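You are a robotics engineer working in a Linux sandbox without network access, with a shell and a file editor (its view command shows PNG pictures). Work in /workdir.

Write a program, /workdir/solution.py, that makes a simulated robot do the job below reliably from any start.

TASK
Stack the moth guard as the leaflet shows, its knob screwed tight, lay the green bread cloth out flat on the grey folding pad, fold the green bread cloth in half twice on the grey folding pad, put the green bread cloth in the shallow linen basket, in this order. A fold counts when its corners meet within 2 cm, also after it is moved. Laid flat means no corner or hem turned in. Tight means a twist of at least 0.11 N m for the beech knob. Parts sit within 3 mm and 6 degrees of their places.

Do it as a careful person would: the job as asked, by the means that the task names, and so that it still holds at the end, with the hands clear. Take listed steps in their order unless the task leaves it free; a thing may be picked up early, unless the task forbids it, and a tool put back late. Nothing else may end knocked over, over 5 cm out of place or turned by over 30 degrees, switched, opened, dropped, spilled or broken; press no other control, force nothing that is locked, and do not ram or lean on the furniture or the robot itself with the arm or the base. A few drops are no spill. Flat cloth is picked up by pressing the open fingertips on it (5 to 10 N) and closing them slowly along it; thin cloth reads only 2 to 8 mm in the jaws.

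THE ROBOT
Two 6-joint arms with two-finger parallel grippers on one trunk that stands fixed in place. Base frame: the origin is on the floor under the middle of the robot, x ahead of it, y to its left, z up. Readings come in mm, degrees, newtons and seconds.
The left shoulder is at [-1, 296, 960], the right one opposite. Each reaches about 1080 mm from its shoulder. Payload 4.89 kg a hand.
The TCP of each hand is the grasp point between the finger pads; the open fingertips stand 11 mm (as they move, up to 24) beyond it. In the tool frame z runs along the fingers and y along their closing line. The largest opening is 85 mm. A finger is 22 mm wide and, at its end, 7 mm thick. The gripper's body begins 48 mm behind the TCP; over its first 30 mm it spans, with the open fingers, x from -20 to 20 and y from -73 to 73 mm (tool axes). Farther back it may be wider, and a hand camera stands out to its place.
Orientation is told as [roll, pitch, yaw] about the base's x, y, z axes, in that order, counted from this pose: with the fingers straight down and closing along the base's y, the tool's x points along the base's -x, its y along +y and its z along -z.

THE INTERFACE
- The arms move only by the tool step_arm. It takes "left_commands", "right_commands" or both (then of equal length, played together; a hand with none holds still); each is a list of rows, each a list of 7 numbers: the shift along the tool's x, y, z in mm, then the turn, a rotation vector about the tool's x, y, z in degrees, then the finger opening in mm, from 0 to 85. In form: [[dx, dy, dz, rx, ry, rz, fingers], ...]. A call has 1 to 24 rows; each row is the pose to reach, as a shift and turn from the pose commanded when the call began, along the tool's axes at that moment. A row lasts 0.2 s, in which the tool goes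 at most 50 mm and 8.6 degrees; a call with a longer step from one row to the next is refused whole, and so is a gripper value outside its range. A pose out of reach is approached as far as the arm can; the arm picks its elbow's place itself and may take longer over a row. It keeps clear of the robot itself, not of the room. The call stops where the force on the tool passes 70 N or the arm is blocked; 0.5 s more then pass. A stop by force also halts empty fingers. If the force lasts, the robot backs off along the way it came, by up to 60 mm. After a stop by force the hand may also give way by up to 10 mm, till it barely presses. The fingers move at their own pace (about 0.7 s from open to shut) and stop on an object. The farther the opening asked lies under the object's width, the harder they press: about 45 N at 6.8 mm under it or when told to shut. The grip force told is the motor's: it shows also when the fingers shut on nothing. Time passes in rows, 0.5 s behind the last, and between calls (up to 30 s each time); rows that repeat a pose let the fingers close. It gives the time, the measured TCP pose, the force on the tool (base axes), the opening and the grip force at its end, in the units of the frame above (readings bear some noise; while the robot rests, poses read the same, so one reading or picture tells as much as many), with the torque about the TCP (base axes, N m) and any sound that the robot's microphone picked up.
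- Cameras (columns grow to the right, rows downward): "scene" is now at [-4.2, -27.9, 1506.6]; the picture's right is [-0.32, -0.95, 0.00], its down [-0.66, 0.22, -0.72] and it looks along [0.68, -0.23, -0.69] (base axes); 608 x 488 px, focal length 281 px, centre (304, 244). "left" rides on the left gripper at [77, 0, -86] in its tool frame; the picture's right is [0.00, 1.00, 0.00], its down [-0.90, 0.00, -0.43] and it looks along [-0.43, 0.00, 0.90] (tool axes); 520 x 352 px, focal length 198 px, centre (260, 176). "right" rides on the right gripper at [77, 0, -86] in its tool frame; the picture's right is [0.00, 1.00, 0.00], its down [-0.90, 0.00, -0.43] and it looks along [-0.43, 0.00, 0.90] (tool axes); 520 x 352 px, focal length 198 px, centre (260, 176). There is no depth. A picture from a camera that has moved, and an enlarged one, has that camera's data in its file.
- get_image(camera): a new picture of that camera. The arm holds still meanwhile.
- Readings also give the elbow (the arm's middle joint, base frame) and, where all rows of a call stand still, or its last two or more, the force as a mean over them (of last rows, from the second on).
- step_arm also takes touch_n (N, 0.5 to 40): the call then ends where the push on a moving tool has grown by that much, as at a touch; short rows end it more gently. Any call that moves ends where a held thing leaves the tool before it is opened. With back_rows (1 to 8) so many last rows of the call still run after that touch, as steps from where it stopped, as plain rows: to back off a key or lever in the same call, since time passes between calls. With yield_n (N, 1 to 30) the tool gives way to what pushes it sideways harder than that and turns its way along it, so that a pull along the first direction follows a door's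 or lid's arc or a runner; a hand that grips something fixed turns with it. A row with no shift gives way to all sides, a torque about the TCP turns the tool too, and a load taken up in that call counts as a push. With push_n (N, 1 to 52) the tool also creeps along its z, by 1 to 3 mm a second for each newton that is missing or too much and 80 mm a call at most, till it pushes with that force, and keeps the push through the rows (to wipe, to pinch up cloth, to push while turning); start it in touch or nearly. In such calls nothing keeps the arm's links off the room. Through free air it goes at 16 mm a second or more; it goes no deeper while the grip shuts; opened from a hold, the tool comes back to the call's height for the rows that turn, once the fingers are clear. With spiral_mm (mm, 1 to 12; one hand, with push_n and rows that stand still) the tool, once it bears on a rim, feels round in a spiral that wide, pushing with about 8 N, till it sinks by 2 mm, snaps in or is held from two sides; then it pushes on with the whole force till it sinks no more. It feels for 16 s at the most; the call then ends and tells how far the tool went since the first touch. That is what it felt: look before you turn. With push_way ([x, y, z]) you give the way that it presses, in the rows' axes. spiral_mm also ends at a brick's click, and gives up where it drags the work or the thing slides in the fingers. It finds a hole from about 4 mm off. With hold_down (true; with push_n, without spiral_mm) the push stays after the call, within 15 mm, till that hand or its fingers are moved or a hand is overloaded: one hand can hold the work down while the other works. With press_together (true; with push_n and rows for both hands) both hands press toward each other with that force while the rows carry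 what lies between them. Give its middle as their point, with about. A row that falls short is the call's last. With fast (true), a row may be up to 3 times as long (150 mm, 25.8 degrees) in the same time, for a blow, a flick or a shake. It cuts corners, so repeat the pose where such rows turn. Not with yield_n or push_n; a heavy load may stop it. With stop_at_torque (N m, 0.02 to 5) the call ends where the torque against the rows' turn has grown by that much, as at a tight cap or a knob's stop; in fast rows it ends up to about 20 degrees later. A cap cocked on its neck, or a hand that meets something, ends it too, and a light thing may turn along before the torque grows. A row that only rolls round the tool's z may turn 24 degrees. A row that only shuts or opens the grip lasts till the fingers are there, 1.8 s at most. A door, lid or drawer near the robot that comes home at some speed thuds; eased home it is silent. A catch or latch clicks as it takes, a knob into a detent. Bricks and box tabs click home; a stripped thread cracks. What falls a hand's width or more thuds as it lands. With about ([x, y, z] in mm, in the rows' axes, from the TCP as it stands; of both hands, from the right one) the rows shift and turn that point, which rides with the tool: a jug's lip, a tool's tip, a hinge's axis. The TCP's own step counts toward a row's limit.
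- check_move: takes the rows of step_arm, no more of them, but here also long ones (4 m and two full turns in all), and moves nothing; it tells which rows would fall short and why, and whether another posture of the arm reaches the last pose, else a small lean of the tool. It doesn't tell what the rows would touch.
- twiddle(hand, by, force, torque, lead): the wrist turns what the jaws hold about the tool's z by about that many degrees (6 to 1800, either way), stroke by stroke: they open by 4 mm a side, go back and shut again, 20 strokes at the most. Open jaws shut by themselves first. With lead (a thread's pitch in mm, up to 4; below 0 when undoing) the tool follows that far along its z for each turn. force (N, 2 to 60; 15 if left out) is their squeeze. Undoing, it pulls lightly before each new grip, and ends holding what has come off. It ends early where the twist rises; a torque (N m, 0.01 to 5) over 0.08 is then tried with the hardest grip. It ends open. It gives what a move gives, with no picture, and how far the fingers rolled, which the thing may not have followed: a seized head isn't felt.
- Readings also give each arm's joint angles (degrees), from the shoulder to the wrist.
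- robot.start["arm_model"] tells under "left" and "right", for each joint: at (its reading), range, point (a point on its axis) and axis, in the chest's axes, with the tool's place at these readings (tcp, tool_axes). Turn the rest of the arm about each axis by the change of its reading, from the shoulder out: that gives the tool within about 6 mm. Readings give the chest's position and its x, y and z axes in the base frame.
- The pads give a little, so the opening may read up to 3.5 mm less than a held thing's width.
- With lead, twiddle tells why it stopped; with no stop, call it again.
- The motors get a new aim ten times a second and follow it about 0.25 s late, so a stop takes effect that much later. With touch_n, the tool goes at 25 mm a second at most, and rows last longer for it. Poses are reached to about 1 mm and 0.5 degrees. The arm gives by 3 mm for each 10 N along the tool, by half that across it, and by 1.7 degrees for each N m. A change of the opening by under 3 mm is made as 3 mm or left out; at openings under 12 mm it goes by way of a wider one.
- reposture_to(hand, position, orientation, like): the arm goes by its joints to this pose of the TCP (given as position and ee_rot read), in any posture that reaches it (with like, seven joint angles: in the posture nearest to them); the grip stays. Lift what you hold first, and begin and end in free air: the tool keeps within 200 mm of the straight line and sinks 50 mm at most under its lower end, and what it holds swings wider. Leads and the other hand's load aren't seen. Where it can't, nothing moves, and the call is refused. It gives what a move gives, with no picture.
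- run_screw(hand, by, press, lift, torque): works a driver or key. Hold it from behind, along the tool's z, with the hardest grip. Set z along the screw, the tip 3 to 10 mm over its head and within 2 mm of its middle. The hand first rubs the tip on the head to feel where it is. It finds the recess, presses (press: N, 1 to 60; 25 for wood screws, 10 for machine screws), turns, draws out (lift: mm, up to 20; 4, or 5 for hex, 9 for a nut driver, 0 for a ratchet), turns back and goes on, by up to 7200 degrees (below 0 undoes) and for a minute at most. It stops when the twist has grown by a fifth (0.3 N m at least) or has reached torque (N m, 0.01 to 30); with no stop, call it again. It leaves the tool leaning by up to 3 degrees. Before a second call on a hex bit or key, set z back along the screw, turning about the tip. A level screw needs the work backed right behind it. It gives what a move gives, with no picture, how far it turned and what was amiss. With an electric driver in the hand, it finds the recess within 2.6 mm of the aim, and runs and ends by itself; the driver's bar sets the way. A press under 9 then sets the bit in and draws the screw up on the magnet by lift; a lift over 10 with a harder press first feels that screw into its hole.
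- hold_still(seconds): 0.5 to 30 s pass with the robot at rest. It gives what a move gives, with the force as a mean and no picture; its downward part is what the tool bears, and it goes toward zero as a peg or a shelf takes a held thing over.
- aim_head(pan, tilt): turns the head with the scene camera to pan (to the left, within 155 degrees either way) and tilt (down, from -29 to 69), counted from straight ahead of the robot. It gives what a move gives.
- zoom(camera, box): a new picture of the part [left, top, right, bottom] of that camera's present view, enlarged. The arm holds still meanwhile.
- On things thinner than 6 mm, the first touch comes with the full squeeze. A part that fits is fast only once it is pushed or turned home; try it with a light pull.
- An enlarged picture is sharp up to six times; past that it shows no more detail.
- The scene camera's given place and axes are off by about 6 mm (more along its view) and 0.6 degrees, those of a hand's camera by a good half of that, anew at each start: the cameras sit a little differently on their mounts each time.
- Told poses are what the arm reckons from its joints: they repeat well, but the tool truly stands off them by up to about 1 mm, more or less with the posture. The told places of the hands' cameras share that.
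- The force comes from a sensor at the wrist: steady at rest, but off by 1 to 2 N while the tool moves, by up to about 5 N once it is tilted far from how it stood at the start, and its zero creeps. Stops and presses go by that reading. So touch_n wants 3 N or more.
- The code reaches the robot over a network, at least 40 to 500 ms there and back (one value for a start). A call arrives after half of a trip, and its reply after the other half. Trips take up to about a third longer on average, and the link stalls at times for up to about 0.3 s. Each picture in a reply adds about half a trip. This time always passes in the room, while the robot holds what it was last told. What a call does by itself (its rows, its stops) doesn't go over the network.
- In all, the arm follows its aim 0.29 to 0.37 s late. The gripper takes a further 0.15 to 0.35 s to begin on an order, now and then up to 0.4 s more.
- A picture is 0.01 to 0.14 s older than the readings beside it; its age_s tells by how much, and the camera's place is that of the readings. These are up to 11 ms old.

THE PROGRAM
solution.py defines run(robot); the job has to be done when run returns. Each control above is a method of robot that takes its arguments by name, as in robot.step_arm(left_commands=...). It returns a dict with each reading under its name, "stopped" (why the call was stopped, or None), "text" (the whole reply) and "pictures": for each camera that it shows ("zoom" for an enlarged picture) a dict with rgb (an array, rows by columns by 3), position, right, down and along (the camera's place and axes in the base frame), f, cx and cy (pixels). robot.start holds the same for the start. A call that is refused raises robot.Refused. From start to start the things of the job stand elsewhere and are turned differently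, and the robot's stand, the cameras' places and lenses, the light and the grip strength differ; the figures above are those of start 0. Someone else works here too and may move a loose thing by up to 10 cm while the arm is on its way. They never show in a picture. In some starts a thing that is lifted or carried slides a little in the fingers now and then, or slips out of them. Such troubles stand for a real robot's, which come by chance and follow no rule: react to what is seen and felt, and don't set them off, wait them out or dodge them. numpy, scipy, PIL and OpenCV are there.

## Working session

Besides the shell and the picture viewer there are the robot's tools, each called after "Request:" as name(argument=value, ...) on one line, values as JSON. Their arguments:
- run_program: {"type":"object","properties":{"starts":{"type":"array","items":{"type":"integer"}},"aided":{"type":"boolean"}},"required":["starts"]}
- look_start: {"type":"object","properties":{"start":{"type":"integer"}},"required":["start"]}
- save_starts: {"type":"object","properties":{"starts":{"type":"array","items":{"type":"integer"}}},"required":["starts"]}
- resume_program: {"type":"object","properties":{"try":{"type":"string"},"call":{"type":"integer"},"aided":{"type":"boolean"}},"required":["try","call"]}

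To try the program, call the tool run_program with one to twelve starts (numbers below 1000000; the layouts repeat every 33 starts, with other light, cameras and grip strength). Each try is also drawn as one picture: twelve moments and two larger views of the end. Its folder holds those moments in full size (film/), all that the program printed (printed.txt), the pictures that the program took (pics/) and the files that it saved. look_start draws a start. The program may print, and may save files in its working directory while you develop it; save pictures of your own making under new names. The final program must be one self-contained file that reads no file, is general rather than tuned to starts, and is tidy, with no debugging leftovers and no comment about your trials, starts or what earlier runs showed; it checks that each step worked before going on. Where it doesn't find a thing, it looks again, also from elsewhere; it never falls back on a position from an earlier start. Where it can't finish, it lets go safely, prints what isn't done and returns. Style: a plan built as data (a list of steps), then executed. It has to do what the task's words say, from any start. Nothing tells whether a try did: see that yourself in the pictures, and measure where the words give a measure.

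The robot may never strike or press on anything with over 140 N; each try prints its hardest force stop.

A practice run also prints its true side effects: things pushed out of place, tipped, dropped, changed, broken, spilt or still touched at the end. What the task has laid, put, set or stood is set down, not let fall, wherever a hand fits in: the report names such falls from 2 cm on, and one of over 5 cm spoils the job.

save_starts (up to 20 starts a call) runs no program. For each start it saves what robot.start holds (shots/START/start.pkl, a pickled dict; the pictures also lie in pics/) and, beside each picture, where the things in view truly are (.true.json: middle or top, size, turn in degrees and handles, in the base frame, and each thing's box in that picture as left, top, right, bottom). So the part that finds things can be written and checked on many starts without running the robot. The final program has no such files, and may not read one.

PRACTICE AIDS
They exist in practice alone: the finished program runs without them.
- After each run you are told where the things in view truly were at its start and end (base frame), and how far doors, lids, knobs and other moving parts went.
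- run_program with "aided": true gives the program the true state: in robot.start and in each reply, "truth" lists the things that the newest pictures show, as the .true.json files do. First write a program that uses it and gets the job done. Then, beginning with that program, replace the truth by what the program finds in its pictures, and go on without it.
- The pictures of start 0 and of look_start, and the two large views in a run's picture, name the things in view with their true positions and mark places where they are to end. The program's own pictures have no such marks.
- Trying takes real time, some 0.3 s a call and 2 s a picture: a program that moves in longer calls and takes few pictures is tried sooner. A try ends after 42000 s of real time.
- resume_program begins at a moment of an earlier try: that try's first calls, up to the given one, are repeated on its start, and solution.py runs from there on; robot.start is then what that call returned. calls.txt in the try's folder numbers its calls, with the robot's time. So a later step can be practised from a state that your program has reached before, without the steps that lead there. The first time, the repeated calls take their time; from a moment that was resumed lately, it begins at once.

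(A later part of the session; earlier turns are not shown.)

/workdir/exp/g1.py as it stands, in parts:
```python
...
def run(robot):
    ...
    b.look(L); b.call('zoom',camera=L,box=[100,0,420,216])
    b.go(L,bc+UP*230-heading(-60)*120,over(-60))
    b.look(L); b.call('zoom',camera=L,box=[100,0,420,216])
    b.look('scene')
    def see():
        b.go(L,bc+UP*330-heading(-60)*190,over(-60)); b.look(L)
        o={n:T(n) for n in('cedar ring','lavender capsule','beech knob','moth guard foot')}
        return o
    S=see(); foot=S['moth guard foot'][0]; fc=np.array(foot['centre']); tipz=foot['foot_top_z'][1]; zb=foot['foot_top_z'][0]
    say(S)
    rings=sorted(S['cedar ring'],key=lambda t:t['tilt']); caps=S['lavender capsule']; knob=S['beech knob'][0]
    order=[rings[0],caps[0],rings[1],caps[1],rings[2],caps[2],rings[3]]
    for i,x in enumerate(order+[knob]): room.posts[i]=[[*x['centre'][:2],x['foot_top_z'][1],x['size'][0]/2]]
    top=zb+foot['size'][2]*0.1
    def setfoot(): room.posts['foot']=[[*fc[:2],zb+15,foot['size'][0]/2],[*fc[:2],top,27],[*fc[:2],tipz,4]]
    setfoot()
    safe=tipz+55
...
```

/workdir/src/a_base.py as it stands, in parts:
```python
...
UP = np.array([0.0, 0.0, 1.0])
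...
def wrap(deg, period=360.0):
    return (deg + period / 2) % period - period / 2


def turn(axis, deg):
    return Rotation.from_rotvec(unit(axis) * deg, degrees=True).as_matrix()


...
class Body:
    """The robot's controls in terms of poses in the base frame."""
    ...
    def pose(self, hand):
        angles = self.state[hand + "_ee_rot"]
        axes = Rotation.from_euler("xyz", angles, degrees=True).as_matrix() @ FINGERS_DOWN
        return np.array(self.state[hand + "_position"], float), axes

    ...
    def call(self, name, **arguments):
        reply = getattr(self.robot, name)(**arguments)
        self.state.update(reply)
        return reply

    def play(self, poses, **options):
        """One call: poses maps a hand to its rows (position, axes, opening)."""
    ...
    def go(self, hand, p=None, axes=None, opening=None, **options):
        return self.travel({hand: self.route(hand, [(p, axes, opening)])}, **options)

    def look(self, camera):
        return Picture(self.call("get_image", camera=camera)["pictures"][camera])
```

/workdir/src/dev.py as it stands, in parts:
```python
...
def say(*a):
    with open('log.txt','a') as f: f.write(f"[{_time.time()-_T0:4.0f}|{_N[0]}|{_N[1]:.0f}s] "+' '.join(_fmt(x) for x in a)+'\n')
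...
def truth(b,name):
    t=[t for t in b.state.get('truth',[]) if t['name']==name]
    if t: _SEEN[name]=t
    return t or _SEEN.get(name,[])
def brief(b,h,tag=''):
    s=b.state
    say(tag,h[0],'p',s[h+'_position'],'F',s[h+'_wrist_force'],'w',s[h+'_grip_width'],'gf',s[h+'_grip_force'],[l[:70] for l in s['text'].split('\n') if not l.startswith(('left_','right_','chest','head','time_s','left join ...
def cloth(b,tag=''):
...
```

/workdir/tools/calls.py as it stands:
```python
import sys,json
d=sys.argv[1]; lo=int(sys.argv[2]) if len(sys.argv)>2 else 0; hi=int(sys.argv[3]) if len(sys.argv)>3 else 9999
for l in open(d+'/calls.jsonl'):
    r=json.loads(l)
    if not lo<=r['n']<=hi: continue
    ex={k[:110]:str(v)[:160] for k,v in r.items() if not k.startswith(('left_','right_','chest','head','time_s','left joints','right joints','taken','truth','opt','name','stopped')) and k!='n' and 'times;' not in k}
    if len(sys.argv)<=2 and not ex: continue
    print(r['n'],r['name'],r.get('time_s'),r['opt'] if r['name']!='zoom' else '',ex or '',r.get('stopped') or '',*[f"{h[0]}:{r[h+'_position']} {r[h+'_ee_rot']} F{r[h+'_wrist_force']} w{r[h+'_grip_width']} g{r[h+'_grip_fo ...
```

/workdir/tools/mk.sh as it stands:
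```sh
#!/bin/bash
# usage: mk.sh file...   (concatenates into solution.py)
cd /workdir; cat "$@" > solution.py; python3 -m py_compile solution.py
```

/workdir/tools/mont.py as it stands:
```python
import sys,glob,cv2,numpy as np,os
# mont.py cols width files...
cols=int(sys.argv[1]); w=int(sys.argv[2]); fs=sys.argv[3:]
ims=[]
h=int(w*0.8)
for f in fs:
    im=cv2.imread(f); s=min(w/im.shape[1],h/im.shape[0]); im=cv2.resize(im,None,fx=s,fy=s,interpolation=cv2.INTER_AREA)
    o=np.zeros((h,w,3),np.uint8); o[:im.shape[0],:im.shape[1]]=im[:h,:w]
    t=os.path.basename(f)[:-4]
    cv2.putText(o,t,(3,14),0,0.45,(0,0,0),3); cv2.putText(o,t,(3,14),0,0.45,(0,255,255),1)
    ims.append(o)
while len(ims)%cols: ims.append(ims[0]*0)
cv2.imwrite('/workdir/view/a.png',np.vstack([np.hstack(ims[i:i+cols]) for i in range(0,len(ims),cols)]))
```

View /workdir/view/a.png

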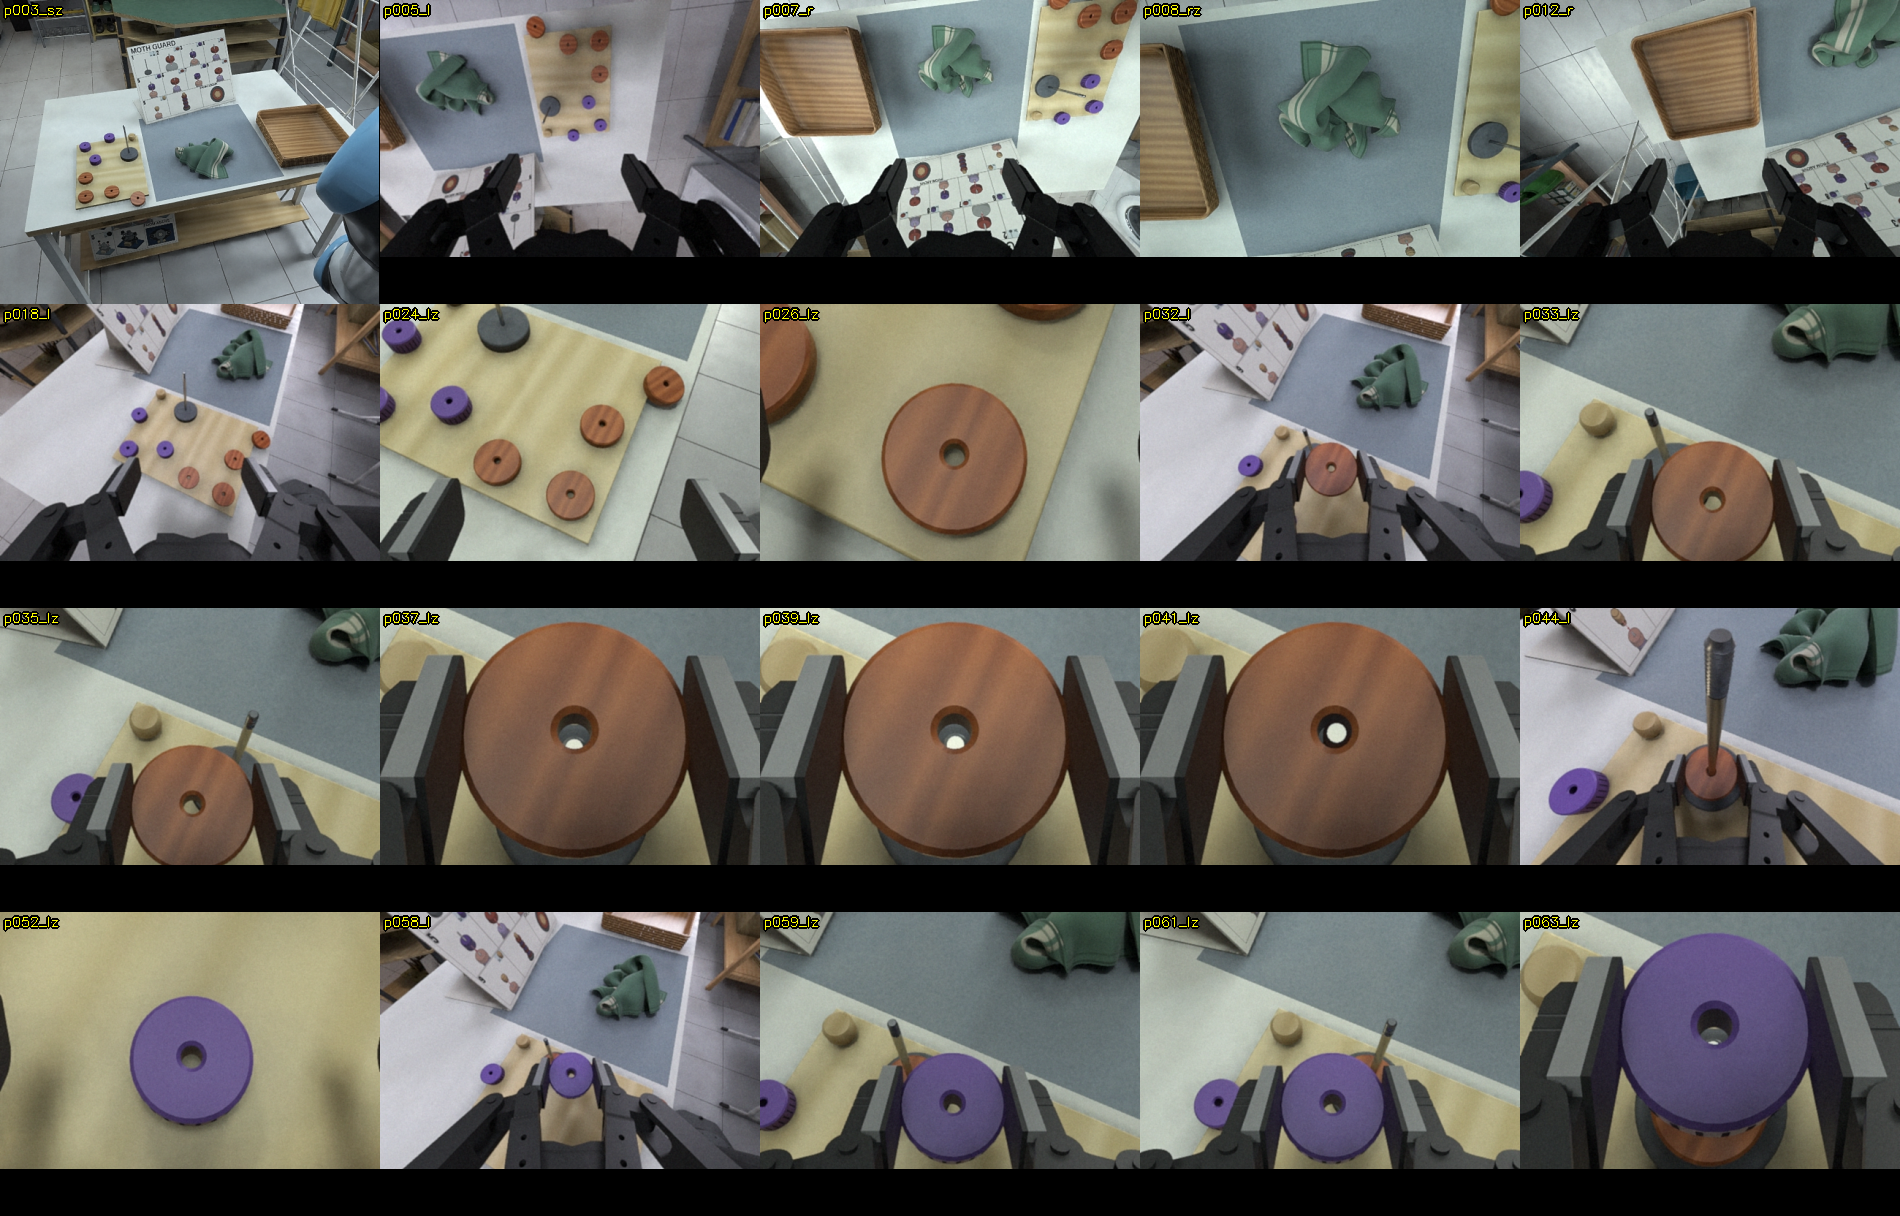

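```bash
cd /workdir && python3 tools/calls.py runs/010_start12 225 225 l | cut -c1-700; for s in 0 3; do echo == $s; grep -E "try|STOP|SHORT|knob|depth" runs/010_start$s/log.txt | grep -v "'cedar ring': \[" | sed "s/'name': //g; s/'box': \[[^]]*\]//g; s/'size': \[[^]]*\]//g; s/\.0\b//g; s/'foot_top_z'//g; s/, /,/g; s/'centre': //g" | cut -c1-200; python3 tools/calls.py runs/010_start$s | grep twiddle | cut -c1-400; done; python3 tools/mont.py 4 400 $(ls runs/010_start12/p*.png | tail -12 | head -10) runs/010_start12/p045_sz.png runs/010_start12/p170*.png runs/010_start12/p16[0-9]_lz.png 2>&1 | tail -1;  python3 tools/mont.py 4 400 $(ls runs/010_start12/p*.png | tail -12 | head -10) runs/010_start12/p045_sz.png $(ls runs/010_start12/p16[0-9]_lz.png | tail -1)
```

```text
225 twiddle 331.6 {'hand': 'left', 'by': 720, 'lead': 1.0, 'torque': 0.18} {'fingers rolled': '720.0', 'strokes': '6'}  l:[798.6,90.0,916.4] [0.1,0.0,-30.1] F[0.3,-0.5,-0.4] w41.5 g0.1
== 0
[   7|4|7s] SHORT left hand out of reach,approa row 13 (row 13: joint 3 at its end (1 is at the shoulder); short by 20 mm and 0 degrees)
[  77|43|55s] depth 127.80 126.93
[ 130|69|89s] depth 114.80 114.26
[ 180|92|121s] depth 93.80 92.33
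[ 229|115|153s] depth 80.80 79.36
[ 309|148|206s] depth 59.80 57.63
[ 361|171|236s] depth 46.80 44.76
[ 437|204|283s] depth 25.80 23.83
[ 444|207|286s] move beech knob 90 -45 6.87
[ 457|213|295s] STOP step_arm stopped in row 5 (left hand): the held thing left the tool; the commanded pose is now the measured one
[ 487|223|336s] {'beech knob',[801,-188,756],,'yaw': -1,'tilt': 90,: [739,773]}
[ 504|224|340s] SHORT left hand out of reach,approa row 7 (row 7: joint 3 at its end (1 is at the shoulder); short by 40 mm and 8 degrees)
[ 516|226|342s] STOP step_arm stopped in row 4 (left hand): the held thing left the tool; the commanded pose is now the measured one
[ 516|226|342s] SHORT left hand out of reach,approa row 3 (row 3: joint 3 at its end (1 is at the shoulder); short by 15 mm and 0 degrees)
[ 519|227|343s] knob l p [791.8,-161.7,814.6] F [-0.2,1.1,-0.1] w 26.00 gf 0.00 []
[ 521|229|346s] SHORT left hand out of reach,approa row 1 (row 1: joint 3 at its end (1 is at the shoulder); short by 28 mm and 0 degrees)
[ 522|230|347s] SHORT left hand out of reach,approa row 2 (row 2: joint 3 at its end (1 is at the shoulder); short by 5 mm and 8 degrees)
[ 524|232|348s] SHORT left hand out of reach,approa row 1 (row 1: joint 3 at its end (1 is at the shoulder); short by 7 mm and 0 degrees)
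[ 525|233|350s] knob l p [790.3,-166.2,809.9] F [0.2,0.8,0.4] w 26.00 gf 0.00 []
[ 526|234|351s] SHORT left hand out of reach,approa row 1 (row 1: joint 3 at its end (1 is at the shoulder); short by 24 mm and 0 degrees)
[ 529|238|354s] [{'beech knob',[890,-208,756],,'yaw': -30,'tilt': 90,: [739,773]}] [{'moth guard foot',[737,-159,774],,'yaw': 155,'tilt': 99,: [726,821]}]
[ 532|239|359s] knob on l p [760.7,-115.3,907.5] F [-0.3,1.5,-0.6] w 26.00 gf 0.10 []
[ 532|240|359s] [{'beech knob',[890,-208,756],,'yaw': -30,'tilt': 90,: [739,773]}]
[ 535|241|362s] STOP twiddle the jaws are shut,and hold nothing
[ 535|242|362s] [{'beech knob',[890,-208,756],,'yaw': -30,'tilt': 90,: [739,773]}] [{'moth guard foot',[737,-159,774],,'yaw': 155,'tilt': 99,: [726,821]}]
[ 538|243|365s] STOP twiddle the jaws are shut,and hold nothing
[ 538|244|365s] [{'beech knob',[890,-208,756],,'yaw': -30,'tilt': 90,: [739,773]}] [{'moth guard foot',[737,-159,774],,'yaw': 155,'tilt': 99,: [726,821]}]
[ 541|245|368s] STOP twiddle the jaws are shut,and hold nothing
[ 541|246|368s] [{'beech knob',[890,-208,756],,'yaw': -30,'tilt': 90,: [739,773]}] [{'moth guard foot',[737,-159,774],,'yaw': 155,'tilt': 99,: [726,821]}]
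[ 543|247|370s] STOP twiddle the jaws are shut,and hold nothing
[ 544|248|370s] [{'beech knob',[890,-208,756],,'yaw': -30,'tilt': 90,: [739,773]}] [{'moth guard foot',[737,-159,774],,'yaw': 155,'tilt': 99,: [726,821]}]
241 twiddle 362.4 {'hand': 'left', 'by': 720, 'lead': 1.0, 'torque': 0.18} {'fingers rolled': '0.0', 'strokes': '0'} the jaws are shut, and hold nothing
243 twiddle 365.1 {'hand': 'left', 'by': 720, 'lead': 1.0, 'torque': 0.18} {'fingers rolled': '0.0', 'strokes': '0'} the jaws are shut, and hold nothing
245 twiddle 367.7 {'hand': 'left', 'by': 720, 'lead': 1.0, 'torque': 0.18} {'fingers rolled': '0.0', 'strokes': '0'} the jaws are shut, and hold nothing
247 twiddle 370.4 {'hand': 'left', 'by': 720, 'lead': 1.0, 'torque': 0.18} {'fingers rolled': '0.0', 'strokes': '0'} the jaws are shut, and hold nothing
== 3
[  77|43|53s] depth 126.00 124.34
[ 131|69|88s] depth 113.00 111.56
[ 221|102|141s] depth 92.00 89.84
[ 275|125|171s] depth 79.00 76.76
[ 358|158|218s] depth 58.00 56.34
[ 416|181|246s] depth 45.00 43.36
[ 483|214|291s] depth 24.00 22.94
[ 490|217|294s] move beech knob 60 0 12.84
[ 517|227|311s] {'beech knob',[719,197,759],,'yaw': -95,'tilt': 0,: [747,771]}
[ 525|231|317s] knob l p [719.1,196.9,777.5] F [0.2,0.5,0.8] w 28.10 gf 18.70 []
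[ 540|237|326s] knob l p [719.3,196.9,777.9] F [0.1,0.2,0.6] w 28.10 gf 18.40 []
[ 547|242|331s] [{'beech knob',[765,62,903],,'yaw': -95,'tilt': 0,: [892,915]}] [{'moth guard foot',[765,62,817],,'yaw': -87,'tilt': 0,: [747,887]}]
[ 555|243|334s] knob on l p [765.2,61.7,915.6] F [0.2,-0.3,0.6] w 28.10 gf 18.10 []
[ 557|244|334s] [{'beech knob',[765,62,897],,'yaw': -95,'tilt': 0,: [886,909]}]
[ 881|246|387s] [{'beech knob',[768,69,895],,'yaw': -88,'tilt': 3,: [883,908]}] [{'moth guard foot',[770,72,819],,'yaw': 140,'tilt': 3,: [747,890]}]
[1332|247|444s] STOP twiddle the grip shut on nothing
[1334|248|444s] [{'beech knob',[749,84,895],,'yaw': -44,'tilt': 3,: [882,907]}] [{'moth guard foot',[752,82,819],,'yaw': -168,'tilt': 3,: [747,891]}]
[1348|249|446s] STOP twiddle the jaws are shut,and hold nothing
[1349|250|446s] [{'beech knob',[749,84,894],,'yaw': -44,'tilt': 3,: [882,907]}] [{'moth guard foot',[752,82,819],,'yaw': -168,'tilt': 3,: [747,891]}]
[1362|251|449s] STOP twiddle the jaws are shut,and hold nothing
[1364|252|449s] [{'beech knob',[749,84,894],,'yaw': -44,'tilt': 3,: [882,907]}] [{'moth guard foot',[752,82,819],,'yaw': -168,'tilt': 3,: [747,891]}]
245 twiddle 386.6 {'hand': 'left', 'by': 720, 'lead': 1.0, 'torque': 0.18} {'fingers rolled': '720.0', 'strokes': '6'} 
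247 twiddle 443.5 {'hand': 'left', 'by': 720, 'lead': 1.0, 'torque': 0.18} {'fingers rolled': '680.0', 'strokes': '5'} the grip shut on nothing
249 twiddle 446.0 {'hand': 'left', 'by': 720, 'lead': 1.0, 'torque': 0.18} {'fingers rolled': '0.0', 'strokes': '0'} the jaws are shut, and hold nothing
251 twiddle 448.6 {'hand': 'left', 'by': 720, 'lead': 1.0, 'torque': 0.18} {'fingers rolled': '0.0', 'strokes': '0'} the jaws are shut, and hold nothing
AttributeError: 'NoneType' object has no attribute 'shape'
```

View /workdir/view/a.png

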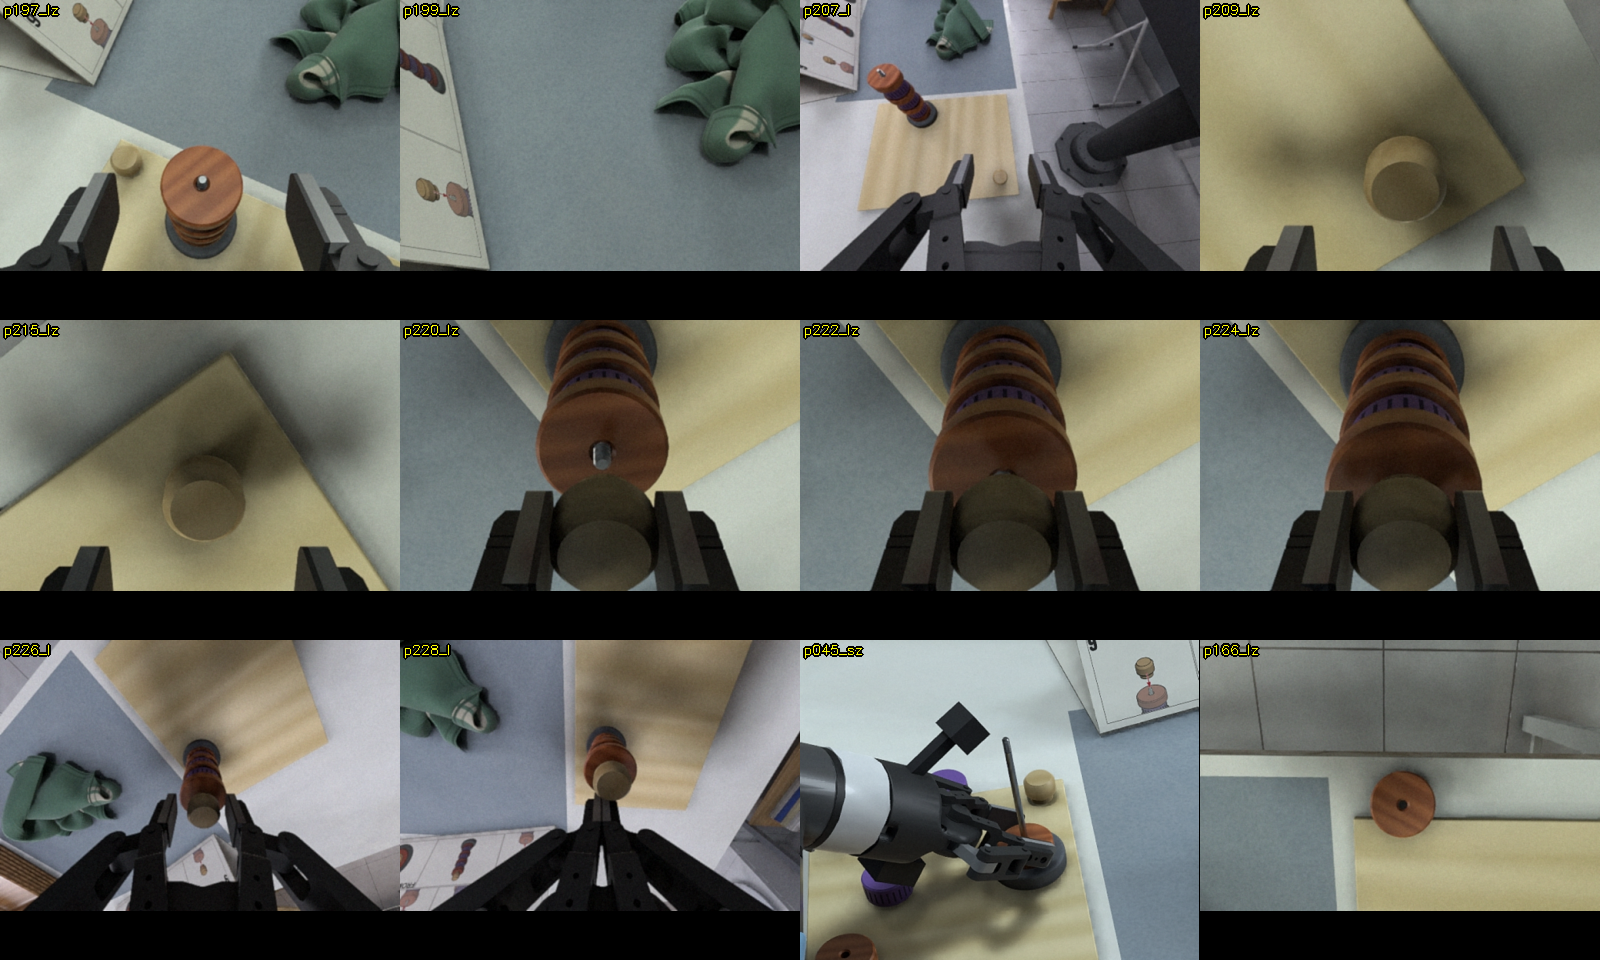

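```bash
cd /workdir && python3 tools/calls.py runs/010_start0 208 215 l | cut -c1-220; python3 - <<'E'
import json
for l in open('/workdir/runs/010_start0/calls.jsonl'):
    r=json.loads(l)
    if 207<=r['n']<=232 and r['name'] in('zoom','get_image'): print(r['n'],[(t['name'][-4:],t['centre'],t['tilt']) for t in r['truth'] if t['name'][-4:] in('foot','knob')])
E
cat > exp/g2.py <<'E'
def run(robot):
    b=Body(robot); L='left'
    def st(tag):
        s=b.state; k=truth(b,'beech knob'); f=truth(b,'moth guard foot')
        say(tag,s['left_position'],s['left_ee_rot'][2],'F',s['left_wrist_force'],'M',str(s['left_moment']),'w',s['left_grip_width'],*[f"{t['centre']} y{t['yaw']} t{t['tilt']}" for t in k+f],'rel',wrap(k[0]['yaw']-f[0]['yaw']) if k and f else '')
    b.look(L); st('start')
    def roll(deg,step=20,**kw):
        p,ax=b.aim[L]; n=math.ceil(abs(deg)/step)
        return b.play({L:[(p,turn(UP,deg*(i+1)/n)@ax,b.opening[L]) for i in range(n)]},**kw)
    for stroke in range(5):
        b.go(L,opening=0); st('shut')
        done=False
        while True:
            j=b.state['left_joint angles'][6]
            room=j+165
            if room<20: break
            r=roll(-min(80,room),10,push_n=12,stop_at_torque=0.15); st('turn')
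            if r['stopped']: done=True; break
        if done: break
        b.go(L,opening=42); st('open')
        roll(320); st('back')
    b.call('hold_still',seconds=0.5); st('rest')
    for i in range(6):
        roll(-6,2,push_n=22); st('more')
    b.go(L,opening=42); st('open'); b.look(L)
E
tools/mk.sh src/a_base.py src/b_room.py src/dev.py exp/g2.py; sed -n '222,226p' runs/010_start12/calls.txt
```

```text
208 step_arm 288.3 {}   l:[835.2,-105.3,948.2] [0.4,45.0,90.3] F[0.6,2.1,-2.2] w85.2 g0.1
209 zoom None   
210 step_arm 290.1 {}   l:[835.1,-105.1,822.0] [0.1,45.1,90.0] F[0.5,1.5,-2.1] w47.2 g0.0
211 step_arm 291.5 {}   l:[835.3,-105.1,782.6] [0.0,45.1,89.9] F[0.8,2.0,-1.5] w47.2 g0.0
212 step_arm 293.2 {}   l:[835.3,-105.2,782.7] [0.0,45.1,90.0] F[0.8,1.9,-1.4] w28.4 g17.4
213 step_arm 295.0 {}  stopped in row 5 (left hand): the held thing left the tool; the commanded pose is now the measured one l:[830.6,-98.6,947.3] [-0.2,45.3,90.0] F[0.5,1.6,-2.0] w25.6 g0.0
214 step_arm 300.5 {'touch_n': 3}   l:[817.8,-78.2,923.3] [-0.1,45.3,90.0] F[0.3,1.1,-1.3] w25.6 g0.0
215 step_arm 306.0 {'touch_n': 3}   l:[805.1,-56.5,899.2] [-0.1,45.3,90.0] F[1.0,1.4,-0.9] w25.6 g0.1
207 [('foot', [761.0, -116.0, 822.0], 0), ('knob', [835.0, -121.0, 763.0], 0)]
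209 [('foot', [761.0, -116.0, 822.0], 0), ('knob', [835.0, -121.0, 763.0], 0)]
223 [('foot', [761.0, -116.0, 822.0], 0), ('knob', [801.0, -188.0, 756.0], 90)]
225 [('foot', [786.0, -167.0, 824.0], 43), ('knob', [801.0, -188.0, 756.0], 90)]
231 [('foot', [737.0, -159.0, 774.0], 99), ('knob', [890.0, -208.0, 756.0], 90)]
222 275.1 s zoom
223 277.9 s step_arm
224 278.0 s zoom
225 331.6 s twiddle
226 331.7 s get_image
```

Request:
resume_program(try="010_start12", call=224, aided=true)

```text
start 12: the program ran to its end; ended at 329 s after 26 calls; force stops 0; side effects: none; picture: runs/011_start12/film.png
truly, at the start (base frame, mm): moth guard foot middle [800.0, 90.0, 821.0], turned 15.0 degrees; cedar ring middle [627.0, 226.0, 758.0], turned -84.0 degrees; lavender capsule middle [785.0, 207.0, 762.0], turned -174.0 degrees; cedar ring middle [634.0, 146.0, 758.0], turned -84.0 degrees; lavender capsule middle [860.0, 249.0, 762.0], turned -84.0 degrees; cedar ring middle [706.0, 234.0, 758.0], turned -84.0 degrees; lavender capsule middle [897.0, 163.0, 762.0], turned -91.0 degrees; cedar ring middle [597.0, 65.0, 755.0], turned -109.0 degrees; beech knob middle [887.0, 79.0, 763.0], turned 101.0 degrees; green bread cloth middle [745.0, -182.0, 772.0], its own corners [[836.0, -133.0, 749.0], [761.0, -247.0, 744.0], [649.0, -241.0, 744.0], [786.0, -118.0, 767.0]], 20% lying open; grey folding pad top [826.0, -188.0, 743.0], turned -84.0 degrees; basket top [805.0, -564.0, 748.0], turned -88.0 degrees; moth guard board middle [751.0, 157.0, 747.0], turned -84.0 degrees; shallow linen basket middle [805.0, -564.0, 767.0], turned -88.0 degrees
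truly, at the end (base frame, mm): moth guard foot middle [801.0, 89.0, 821.0], turned 11.0 degrees; cedar ring middle [802.0, 89.0, 773.0], turned -89.0 degrees; lavender capsule middle [802.0, 90.0, 790.0], turned -179.0 degrees; cedar ring middle [802.0, 90.0, 806.0], turned -92.0 degrees; lavender capsule middle [801.0, 89.0, 823.0], turned -155.0 degrees; cedar ring middle [801.0, 89.0, 840.0], turned 159.0 degrees; lavender capsule middle [801.0, 89.0, 857.0], turned 59.0 degrees; cedar ring middle [801.0, 89.0, 873.0], turned 54.0 degrees; beech knob middle [801.0, 89.0, 896.0], turned 135.0 degrees; green bread cloth middle [745.0, -182.0, 772.0], its own corners [[836.0, -133.0, 749.0], [761.0, -247.0, 744.0], [649.0, -241.0, 744.0], [786.0, -118.0, 767.0]], 20% lying open; grey folding pad top [826.0, -188.0, 743.0], turned -84.0 degrees; basket top [805.0, -564.0, 748.0], turned -88.0 degrees; moth guard board middle [751.0, 157.0, 747.0], turned -84.0 degrees; moth guard leaflet middle [1127.0, -154.0, 876.0], turned -74.0 degrees
```

```bash
cd /workdir && cat runs/011_start12/log.txt | sed 's/\.0\b//g; s/, /,/g'; python3 tools/calls.py runs/011_start12 | cut -c1-250 | head -5
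```

```text
[ 390|1|278s] start [799.9,90.3,916.1] -30.20 F [0.3,0.4,-0.4] M [-0.02,0.03,0.02] w 27.60 [800,90,897] y101 t0 [800,90,821] y15 t0 rel 86.00
[ 398|2|280s] shut [799.9,90.3,916.1] -30.20 F [0.4,0.3,0] M [-0.01,0.05,0.01] w 27.60 [800,90,897] y101 t0 [800,90,821] y15 t0 rel 86.00
[ 410|3|282s] turn [800.4,90.2,915.7] -110.10 F [-1.7,1.4,12.6] M [0.01,0.16,0.01] w 27.60 [800,90,897] y21 t0 [800,90,821] y14 t0 rel 7.00
[ 421|4|284s] turn [800.5,90.2,915.6] -179.30 F [-1.6,1.1,12.4] M [0.02,0.15,0.03] w 27.60 [801,90,897] y-49 t0 [801,90,821] y14 t0 rel -63.00
[ 427|5|286s] open [800.5,90.2,915.7] -179.40 F [0.1,-0.4,-0.1] M [0.05,0.03,0.01] w 42.50 [800,90,897] y-49 t0 [800,90,821] y14 t0 rel -63.00
[ 430|6|290s] back [799.7,90.3,909] 140.70 F [0,0,0.3] M [0,0.02,0.01] w 42.50 [800,90,897] y-49 t0 [800,90,821] y14 t0 rel -63.00
[ 438|7|292s] shut [799.8,89.9,909.4] 140.60 F [0.7,0,0.4] M [0.01,0.11,0] w 27.10 [800,90,897] y-49 t0 [800,90,821] y14 t0 rel -63.00
[ 450|8|294s] turn [800.8,90,908.8] 60.70 F [0.8,0.7,12] M [0,0,0.02] w 27.10 [801,90,897] y-129 t0 [801,90,821] y14 t0 rel -143.00
[ 463|9|297s] turn [800.6,89.9,908.5] -19.50 F [0.5,0.8,12.3] M [0.01,0.13,0.01] w 27.10 [800,90,897] y151 t0 [800,90,821] y14 t0 rel 137.00
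[ 476|10|299s] turn [800.7,89.7,908.3] -99.50 F [0.4,1,10.3] M [-0.05,-0.08,0.02] w 27.10 [801,90,896] y71 t0 [800,90,821] y13 t0 rel 58.00
[ 489|11|301s] turn [800.6,89.6,908.2] -179.50 F [-0.9,0.7,10.6] M [0.07,0.05,0.02] w 27.10 [801,90,896] y-9 t0 [801,90,821] y13 t0 rel -22.00
[ 494|12|303s] open [800.5,89.7,908.3] -179.50 F [0.6,0.1,-0.4] M [-0.01,0.09,0] w 42.00 [801,90,896] y-9 t0 [801,90,821] y13 t0 rel -22.00
[ 508|13|307s] back [799.7,89.8,901.9] 140.70 F [0.5,-0.1,0] M [0.01,0.07,0] w 42.00 [800,90,896] y-9 t0 [800,90,821] y13 t0 rel -22.00
[ 529|14|309s] shut [800.5,89.9,903.4] 140.70 F [-0.9,0.9,3.4] M [-0.03,0.06,0] w 27.10 [801,89,896] y-9 t0 [801,90,821] y13 t0 rel -22.00
[ 566|15|312s] turn [800.8,89.8,903.2] 60.60 F [0.2,0.4,12.2] M [0.03,0.16,0.07] w 27.10 [800,89,896] y-89 t0 [800,89,821] y12 t0 rel -101.00
[ 599|16|316s] turn [800.9,89.5,903.2] -19.20 F [0.5,-1.4,11.6] M [-0.04,0.02,0.06] w 27.10 [800,89,896] y-169 t0 [800,89,821] y11 t0 rel -180.00
[ 611|17|317s] STOP step_arm stopped in row 3 (left hand): the torque grew by the amount asked; the commanded pose is now the measured one
[ 611|17|317s] turn [800.6,89.5,903.4] -40.70 F [-0.5,-0.2,0.8] M [0.1,-0.04,-0.06] w 27.10 [800,89,896] y170 t0 [800,89,821] y14 t0 rel 156.00
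[ 618|18|318s] rest [800.6,89.5,903.4] -40.40 F [-0.3,-0.2,0.2] M [0.08,0,-0.02] w 27.10 [800,89,896] y170 t0 [800,89,821] y14 t0 rel 156.00
[ 629|19|320s] more [800.8,89.2,903.2] -45.90 F [-3.3,1.2,22.1] M [0.07,0.25,0.08] w 27.10 [800,89,896] y165 t0 [800,89,821] y13 t0 rel 152.00
[ 639|20|321s] more [801,89.1,903.2] -51.80 F [-3,1.3,22.1] M [0.05,0.29,0.05] w 27.10 [801,89,896] y159 t0 [801,89,821] y13 t0 rel 146.00
[ 648|21|323s] more [801.4,89.1,903.2] -58.10 F [-2.8,0.8,21.9] M [0.11,0.2,0.07] w 27.10 [801,89,896] y153 t0 [801,89,821] y13 t0 rel 140.00
[ 658|22|324s] more [801.2,89.1,903.2] -64.10 F [-0.9,0.6,21.9] M [0.1,0.31,0.08] w 27.10 [801,89,896] y147 t0 [801,89,821] y12 t0 rel 135.00
[ 668|23|325s] more [801.6,88.9,903] -69.80 F [-3.2,1.2,23.5] M [0.06,0.2,0.04] w 27.10 [801,89,896] y141 t0 [801,89,821] y12 t0 rel 129.00
[ 680|24|327s] more [801.2,88.9,903] -76.00 F [-0.8,0.6,21.2] M [0.04,0.26,0.1] w 27.10 [801,89,896] y135 t0 [801,89,821] y11 t0 rel 124.00
[ 688|25|328s] open [801.2,89,902.1] -76.20 F [-0.1,-0.2,0] M [0.03,0,0] w 42.00 [801,89,896] y135 t0 [801,89,821] y11 t0 rel 124.00
```

```bash
cd /workdir && python3 - <<'E'
s=open('exp/g2.py').read()
a=s.index("    for stroke in range(5):")
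s=s[:a]+'''    for stroke in range(14):
        b.go(L,opening=0)
        r=roll(-(b.state['left_joint angles'][6]+165),23,push_n=10,stop_at_torque=0.08); st('turn')
        if r['stopped']: break
        here=b.pose(L)[0]
        b.go(L,opening=42)
        if stroke<2:
            st('open'); b.call('hold_still',seconds=0.5); st('still')
        b.go(L,here+UP*2)
        if stroke<2: st('up')
        b.aim[L]=b.pose(L)
        roll(165-b.state['left_joint angles'][6],23)
        if stroke<2: st('back')
        b.aim[L]=b.pose(L); b.go(L,here)
    b.call('hold_still',seconds=0.5); st('rest')
    for i in range(14):
        roll(-6,2,push_n=25); st('more')
    b.go(L,opening=42); st('open'); b.look(L); say(truth(b,'beech knob'))
'''
open('exp/g2.py','w').write(s)
E
tools/mk.sh src/a_base.py src/b_room.py src/dev.py exp/g2.py
```

```text
(no output)
```

Request:
resume_program(try="010_start12", call=224, aided=true)

```text
start 12: the program ran to its end; ended at 405 s after 64 calls; force stops 0; side effects: none; picture: runs/012_start12/film.png
truly, at the start (base frame, mm): moth guard foot middle [800.0, 90.0, 821.0], turned 15.0 degrees; cedar ring middle [627.0, 226.0, 758.0], turned -84.0 degrees; lavender capsule middle [785.0, 207.0, 762.0], turned -174.0 degrees; cedar ring middle [634.0, 146.0, 758.0], turned -84.0 degrees; lavender capsule middle [860.0, 249.0, 762.0], turned -84.0 degrees; cedar ring middle [706.0, 234.0, 758.0], turned -84.0 degrees; lavender capsule middle [897.0, 163.0, 762.0], turned -91.0 degrees; cedar ring middle [597.0, 65.0, 755.0], turned -109.0 degrees; beech knob middle [887.0, 79.0, 763.0], turned 101.0 degrees; green bread cloth middle [745.0, -182.0, 772.0], its own corners [[836.0, -133.0, 749.0], [761.0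, -247.0, 744.0], [649.0, -241.0, 744.0], [786.0, -118.0, 767.0]], 20% lying open; grey folding pad top [826.0, -188.0, 743.0], turned -84.0 degrees; basket top [805.0, -564.0, 748.0], turned -88.0 degrees; moth guard board middle [751.0, 157.0, 747.0], turned -84.0 degrees; shallow linen basket middle [805.0, -564.0, 767.0], turned -88.0 degrees
truly, at the end (base frame, mm): moth guard foot middle [804.0, 90.0, 821.0], turned 9.0 degrees; cedar ring middle [805.0, 90.0, 773.0], turned -89.0 degrees; lavender capsule middle [805.0, 90.0, 790.0], turned -180.0 degrees; cedar ring middle [805.0, 90.0, 806.0], turned -92.0 degrees; lavender capsule middle [805.0, 89.0, 823.0], turned -95.0 degrees; cedar ring middle [805.0, 90.0, 840.0], turned -123.0 degrees; lavender capsule middle [805.0, 89.0, 857.0], turned -160.0 degrees; cedar ring middle [804.0, 89.0, 873.0], turned -176.0 degrees; beech knob middle [804.0, 90.0, 892.0], turned -41.0 degrees; green bread cloth middle [745.0, -182.0, 772.0], its own corners [[836.0, -133.0, 749.0], [761.0, -247.0, 744.0], [649.0, -241.0, 744.0], [786.0, -118.0, 767.0]], 20% lying open; grey folding pad top [826.0, -188.0, 743.0], turned -84.0 degrees; basket top [805.0, -564.0, 748.0], turned -88.0 degrees; moth guard board middle [752.0, 157.0, 747.0], turned -84.0 degrees; moth guard leaflet middle [1127.0, -154.0, 876.0], turned -74.0 degrees
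```

```bash
cd /workdir && cat runs/012_start12/log.txt | sed 's/\.0\b//g; s/, /,/g'
```

```text
[   1|1|278s] start [799.8,90.4,916.2] -30.20 F [0.3,0.4,-0.4] M [-0.02,0.03,0.02] w 27.60 [800,90,897] y101 t0 [800,90,821] y15 t0 rel 86.00
[  21|3|282s] turn [800.3,90.2,915.7] -179.20 F [-0.8,0.9,8.8] M [0.07,0.15,0.01] w 27.60 [800,90,897] y-48 t0 [800,90,821] y14 t0 rel -62.00
[  27|4|284s] open [800.2,90.3,915.8] -179.20 F [0,0,-0.2] M [0,0.01,-0.01] w 42.50 [800,90,897] y-48 t0 [800,90,821] y14 t0 rel -62.00
[  28|5|285s] still [800.2,90.3,915.8] -179.20 F [0.2,0.1,-0.2] M [0,0.04,0] w 42.50 [800,90,897] y-48 t0 [800,90,821] y14 t0 rel -62.00
[  28|6|286s] up [800.3,90.2,912.6] -179.20 F [0.3,-0.2,0.1] M [0.02,0.06,0.01] w 42.50 [800,90,897] y-48 t0 [800,90,821] y14 t0 rel -62.00
[  31|7|290s] back [800.2,89.8,912.1] 150.30 F [-0.3,-0.2,-0.3] M [0.04,-0.03,0] w 42.50 [800,90,897] y-48 t0 [800,90,821] y14 t0 rel -62.00
[  73|10|298s] turn [800.3,90.3,915.1] -179.40 F [1.4,-0.1,8.8] M [0.05,0.13,0.02] w 27.60 [800,90,896] y-18 t0 [800,90,821] y14 t0 rel -32.00
[  78|11|300s] open [800.5,90.3,915.1] -179.40 F [0.4,-0.1,0.1] M [0.01,0.07,0.01] w 42.50 [800,90,896] y-18 t0 [800,90,821] y14 t0 rel -32.00
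[  79|12|301s] still [800.6,90.3,915.2] -179.40 F [0.3,0,0.2] M [0,0.05,0] w 42.50 [800,90,896] y-18 t0 [800,90,821] y14 t0 rel -32.00
[  80|13|302s] up [800,90.3,911.8] -179.40 F [0.6,-0.1,-0.3] M [0.02,0.11,0.01] w 42.50 [800,90,896] y-18 t0 [800,90,821] y14 t0 rel -32.00
[  83|14|306s] back [799.5,90.5,911.6] 150.30 F [0.7,0,-0.5] M [0,0.1,0] w 42.50 [800,90,896] y-18 t0 [800,90,821] y14 t0 rel -32.00
[ 118|17|313s] turn [801.2,89.9,914] -179.20 F [-1.5,0.9,10.7] M [-0.01,0.02,0.02] w 27.10 [801,90,895] y13 t0 [801,90,821] y13 t0 rel 0.00
[ 162|23|327s] turn [802.1,90,912.9] -179.30 F [-0.7,-0.1,10.8] M [0.07,0.15,0.02] w 27.60 [801,90,894] y43 t0 [801,90,821] y13 t0 rel 30.00
[ 207|29|341s] turn [802.1,89.9,911.7] -179.40 F [-2.5,0.9,10.9] M [-0.02,0.09,0.02] w 27.60 [802,90,894] y73 t0 [802,90,821] y12 t0 rel 61.00
[ 259|35|356s] turn [802.2,90,911.2] -179.10 F [0.8,-0.3,10.1] M [0.1,0.08,0.02] w 27.10 [802,90,893] y103 t0 [802,90,821] y12 t0 rel 91.00
[ 316|41|371s] turn [802.5,90,909.7] -179.30 F [-1.6,-0.5,9.2] M [0.01,-0.04,0.02] w 27.60 [803,89,892] y133 t0 [803,89,821] y11 t0 rel 122.00
[ 352|47|383s] STOP step_arm stopped in row 6 (left hand): the torque grew by the amount asked; the commanded pose is now the measured one
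[ 352|47|383s] turn [802.3,89.3,909.2] 50.00 F [-0.7,0.1,0.9] M [0.01,0.05,-0.02] w 27.60 [802,89,892] y33 t0 [802,89,821] y18 t0 rel 15.00
[ 358|48|384s] rest [802.5,89.4,909.2] 50.50 F [-1,-0.8,0.2] M [-0.01,0.07,-0.01] w 27.60 [802,89,892] y33 t0 [802,89,821] y18 t0 rel 15.00
[ 366|49|386s] more [803.2,89.9,907.4] 44.70 F [-4.1,1.3,20.1] M [0.08,0.04,0.04] w 27.10 [803,90,892] y31 t0 [803,90,821] y17 t0 rel 14.00
[ 375|50|387s] more [803.9,90,904.6] 38.60 F [-3.9,2.5,21.5] M [0.12,0.01,0.07] w 27.10 [804,90,892] y30 t0 [803,90,821] y16 t0 rel 14.00
[ 390|51|388s] more [803.8,90.1,903.5] 32.60 F [-2.7,1.3,24.3] M [0.01,0.14,0.14] w 27.10 [804,90,892] y24 t0 [803,90,821] y15 t0 rel 9.00
[ 409|52|390s] more [804.1,89.8,903.5] 26.60 F [-2.2,2.2,26.1] M [0.13,0.23,0.14] w 27.10 [804,90,892] y18 t0 [804,90,821] y15 t0 rel 3.00
[ 427|53|391s] more [804.4,89.8,903.7] 20.80 F [-2,2.8,23.8] M [0.03,0.21,0.11] w 27.10 [804,90,891] y13 t0 [804,90,821] y14 t0 rel -1.00
[ 447|54|392s] more [804.4,90,903.6] 14.80 F [-2.3,0.8,25.8] M [0.04,0.21,0.18] w 27.10 [804,90,891] y7 t0 [804,90,821] y14 t0 rel -7.00
[ 468|55|394s] more [804.2,90,903.6] 8.90 F [0.4,0.4,23.9] M [-0.01,0.13,0.16] w 27.10 [804,90,891] y1 t0 [804,90,821] y13 t0 rel -12.00
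[ 485|56|395s] more [804.4,90,903.6] 3.00 F [-1.9,0.9,26.1] M [0.01,0.2,0.17] w 27.10 [804,90,891] y-5 t0 [804,90,821] y13 t0 rel -18.00
[ 505|57|396s] more [804.2,90,903.6] -3.00 F [-0.2,-0.5,24.7] M [0.1,0.04,0.18] w 27.10 [804,90,891] y-11 t0 [804,90,821] y12 t0 rel -23.00
[ 522|58|398s] more [804.5,90,903.6] -9.20 F [-1.9,0.2,24] M [0.09,0.14,0.2] w 27.10 [804,90,891] y-17 t0 [804,90,821] y12 t0 rel -29.00
[ 539|59|399s] more [804.5,89.9,903.6] -15.20 F [-2.3,0.4,25.9] M [0.05,0.11,0.19] w 27.10 [804,90,891] y-23 t0 [804,90,821] y11 t0 rel -34.00
[ 558|60|400s] more [804.5,89.9,903.5] -21.20 F [-1.5,0.4,24.4] M [0.01,0.17,0.21] w 27.10 [804,90,891] y-29 t0 [804,90,821] y11 t0 rel -40.00
[ 574|61|402s] more [804.4,90,903.5] -26.90 F [-1.1,0.2,26] M [0.04,0.2,0.3] w 27.10 [804,90,891] y-35 t0 [804,90,821] y10 t0 rel -45.00
[ 592|62|403s] more [804.2,90,903.5] -33.10 F [1.1,-0.5,24.2] M [0.04,0.18,0.23] w 27.10 [804,90,891] y-41 t0 [804,90,821] y9 t0 rel -50.00
[ 607|63|405s] open [804.3,90,903.6] -33.20 F [-0.2,0,-0.3] M [0,-0.03,0] w 42.00 [804,90,892] y-41 t0 [804,90,821] y9 t0 rel -50.00
[ 608|64|405s] [{'name': 'beech knob','centre': [804,90,892],'size': [28,28,23],'yaw': -41,'tilt': 0,'foot_top_z': [880,903]}]
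```

```bash
cd /workdir && python3 - <<'E'
import json,glob
for f in sorted(glob.glob('runs/*/calls.jsonl')):
    R=[json.loads(l) for l in open(f)]
    print(f.split('/')[1],[max(r.get(h+'_grip_force',0) for r in R) for h in('left','right')],end='; ')
s=open('exp/g2.py').read()
a=s.index("    for stroke in range(14):")
s=s[:a]+'''    for i in range(9):
        p,ax=b.aim[L]
        rows=[(p,turn(UP,-4*(k+1))@ax,0) for k in range(6)]
        b.play({L:rows+rows[-1:]*3},push_n=8); st('more'); say({k:v for k,v in b.state.items() if 'left_mean' in k})
    b.go(L,opening=42); st('open'); b.look(L); say(truth(b,'beech knob'))
    r=b.call('twiddle',hand=L,by=60,torque=0.2); st('tw'); say(r['text'][-500:])
'''
open('exp/g2.py','w').write(s)
E
tools/mk.sh src/a_base.py src/b_room.py src/dev.py exp/g2.py; sed -n '268,274p' runs/012_start12/calls.txt; cat runs/012_start12/printed.txt | head
```

```text
008_start10 [23.7, 24.6]; 008_start13 [0.1, 35.4]; 008_start28 [0.2, 43.2]; 008_start3 [0.2, 41.3]; 009_start12 [30.2, 30.8]; 009_start27 [29.9, 30.4]; 009_start28 [43.2, 43.4]; 009_start3 [41.2, 14.0]; 010_start0 [45.3, 0.2]; 010_start12 [30.3, 0.3]; 010_start3 [41.2, 0.2]; 011_start12 [30.4, 0.1]; 012_start12 [30.4, 0.2]; 268 377.9 s step_arm
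269 378.8 s step_arm
270 381.0 s step_arm
271 383.2 s step_arm
272 384.3 s hold_still
273 385.6 s step_arm
274 387.0 s step_arm
```

Request:
resume_program(try="012_start12", call=272, aided=true)

```text
start 12: the program ran to its end; ended at 423 s after 13 calls; force stops 0; side effects: none; picture: runs/013_start12/film.png
truly, at the start (base frame, mm): moth guard foot middle [800.0, 90.0, 821.0], turned 15.0 degrees; cedar ring middle [627.0, 226.0, 758.0], turned -84.0 degrees; lavender capsule middle [785.0, 207.0, 762.0], turned -174.0 degrees; cedar ring middle [634.0, 146.0, 758.0], turned -84.0 degrees; lavender capsule middle [860.0, 249.0, 762.0], turned -84.0 degrees; cedar ring middle [706.0, 234.0, 758.0], turned -84.0 degrees; lavender capsule middle [897.0, 163.0, 762.0], turned -91.0 degrees; cedar ring middle [597.0, 65.0, 755.0], turned -109.0 degrees; beech knob middle [887.0, 79.0, 763.0], turned 101.0 degrees; green bread cloth middle [745.0, -182.0, 772.0], its own corners [[836.0, -133.0, 749.0], [761.0, -247.0, 744.0], [649.0, -241.0, 744.0], [786.0, -118.0, 767.0]], 20% lying open; grey folding pad top [826.0, -188.0, 743.0], turned -84.0 degrees; basket top [805.0, -564.0, 748.0], turned -88.0 degrees; moth guard board middle [751.0, 157.0, 747.0], turned -84.0 degrees; shallow linen basket middle [805.0, -564.0, 767.0], turned -88.0 degrees
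truly, at the end (base frame, mm): moth guard foot middle [804.0, 90.0, 821.0], turned 130.0 degrees; cedar ring middle [803.0, 91.0, 773.0], turned 31.0 degrees; lavender capsule middle [803.0, 90.0, 790.0], turned -59.0 degrees; cedar ring middle [803.0, 90.0, 806.0], turned 30.0 degrees; lavender capsule middle [804.0, 91.0, 823.0], turned 30.0 degrees; cedar ring middle [803.0, 91.0, 840.0], turned 30.0 degrees; lavender capsule middle [803.0, 91.0, 857.0], turned 24.0 degrees; cedar ring middle [804.0, 91.0, 873.0], turned 7.0 degrees; beech knob middle [804.0, 90.0, 892.0], turned 128.0 degrees; green bread cloth middle [745.0, -182.0, 772.0], its own corners [[836.0, -133.0, 749.0], [761.0, -247.0, 744.0], [649.0, -241.0, 744.0], [786.0, -118.0, 767.0]], 20% lying open; grey folding pad top [826.0, -188.0, 743.0], turned -84.0 degrees; basket top [805.0, -564.0, 748.0], turned -88.0 degrees; moth guard board middle [751.0, 157.0, 747.0], turned -84.0 degrees; moth guard leaflet middle [1127.0, -154.0, 876.0], turned -74.0 degrees
```

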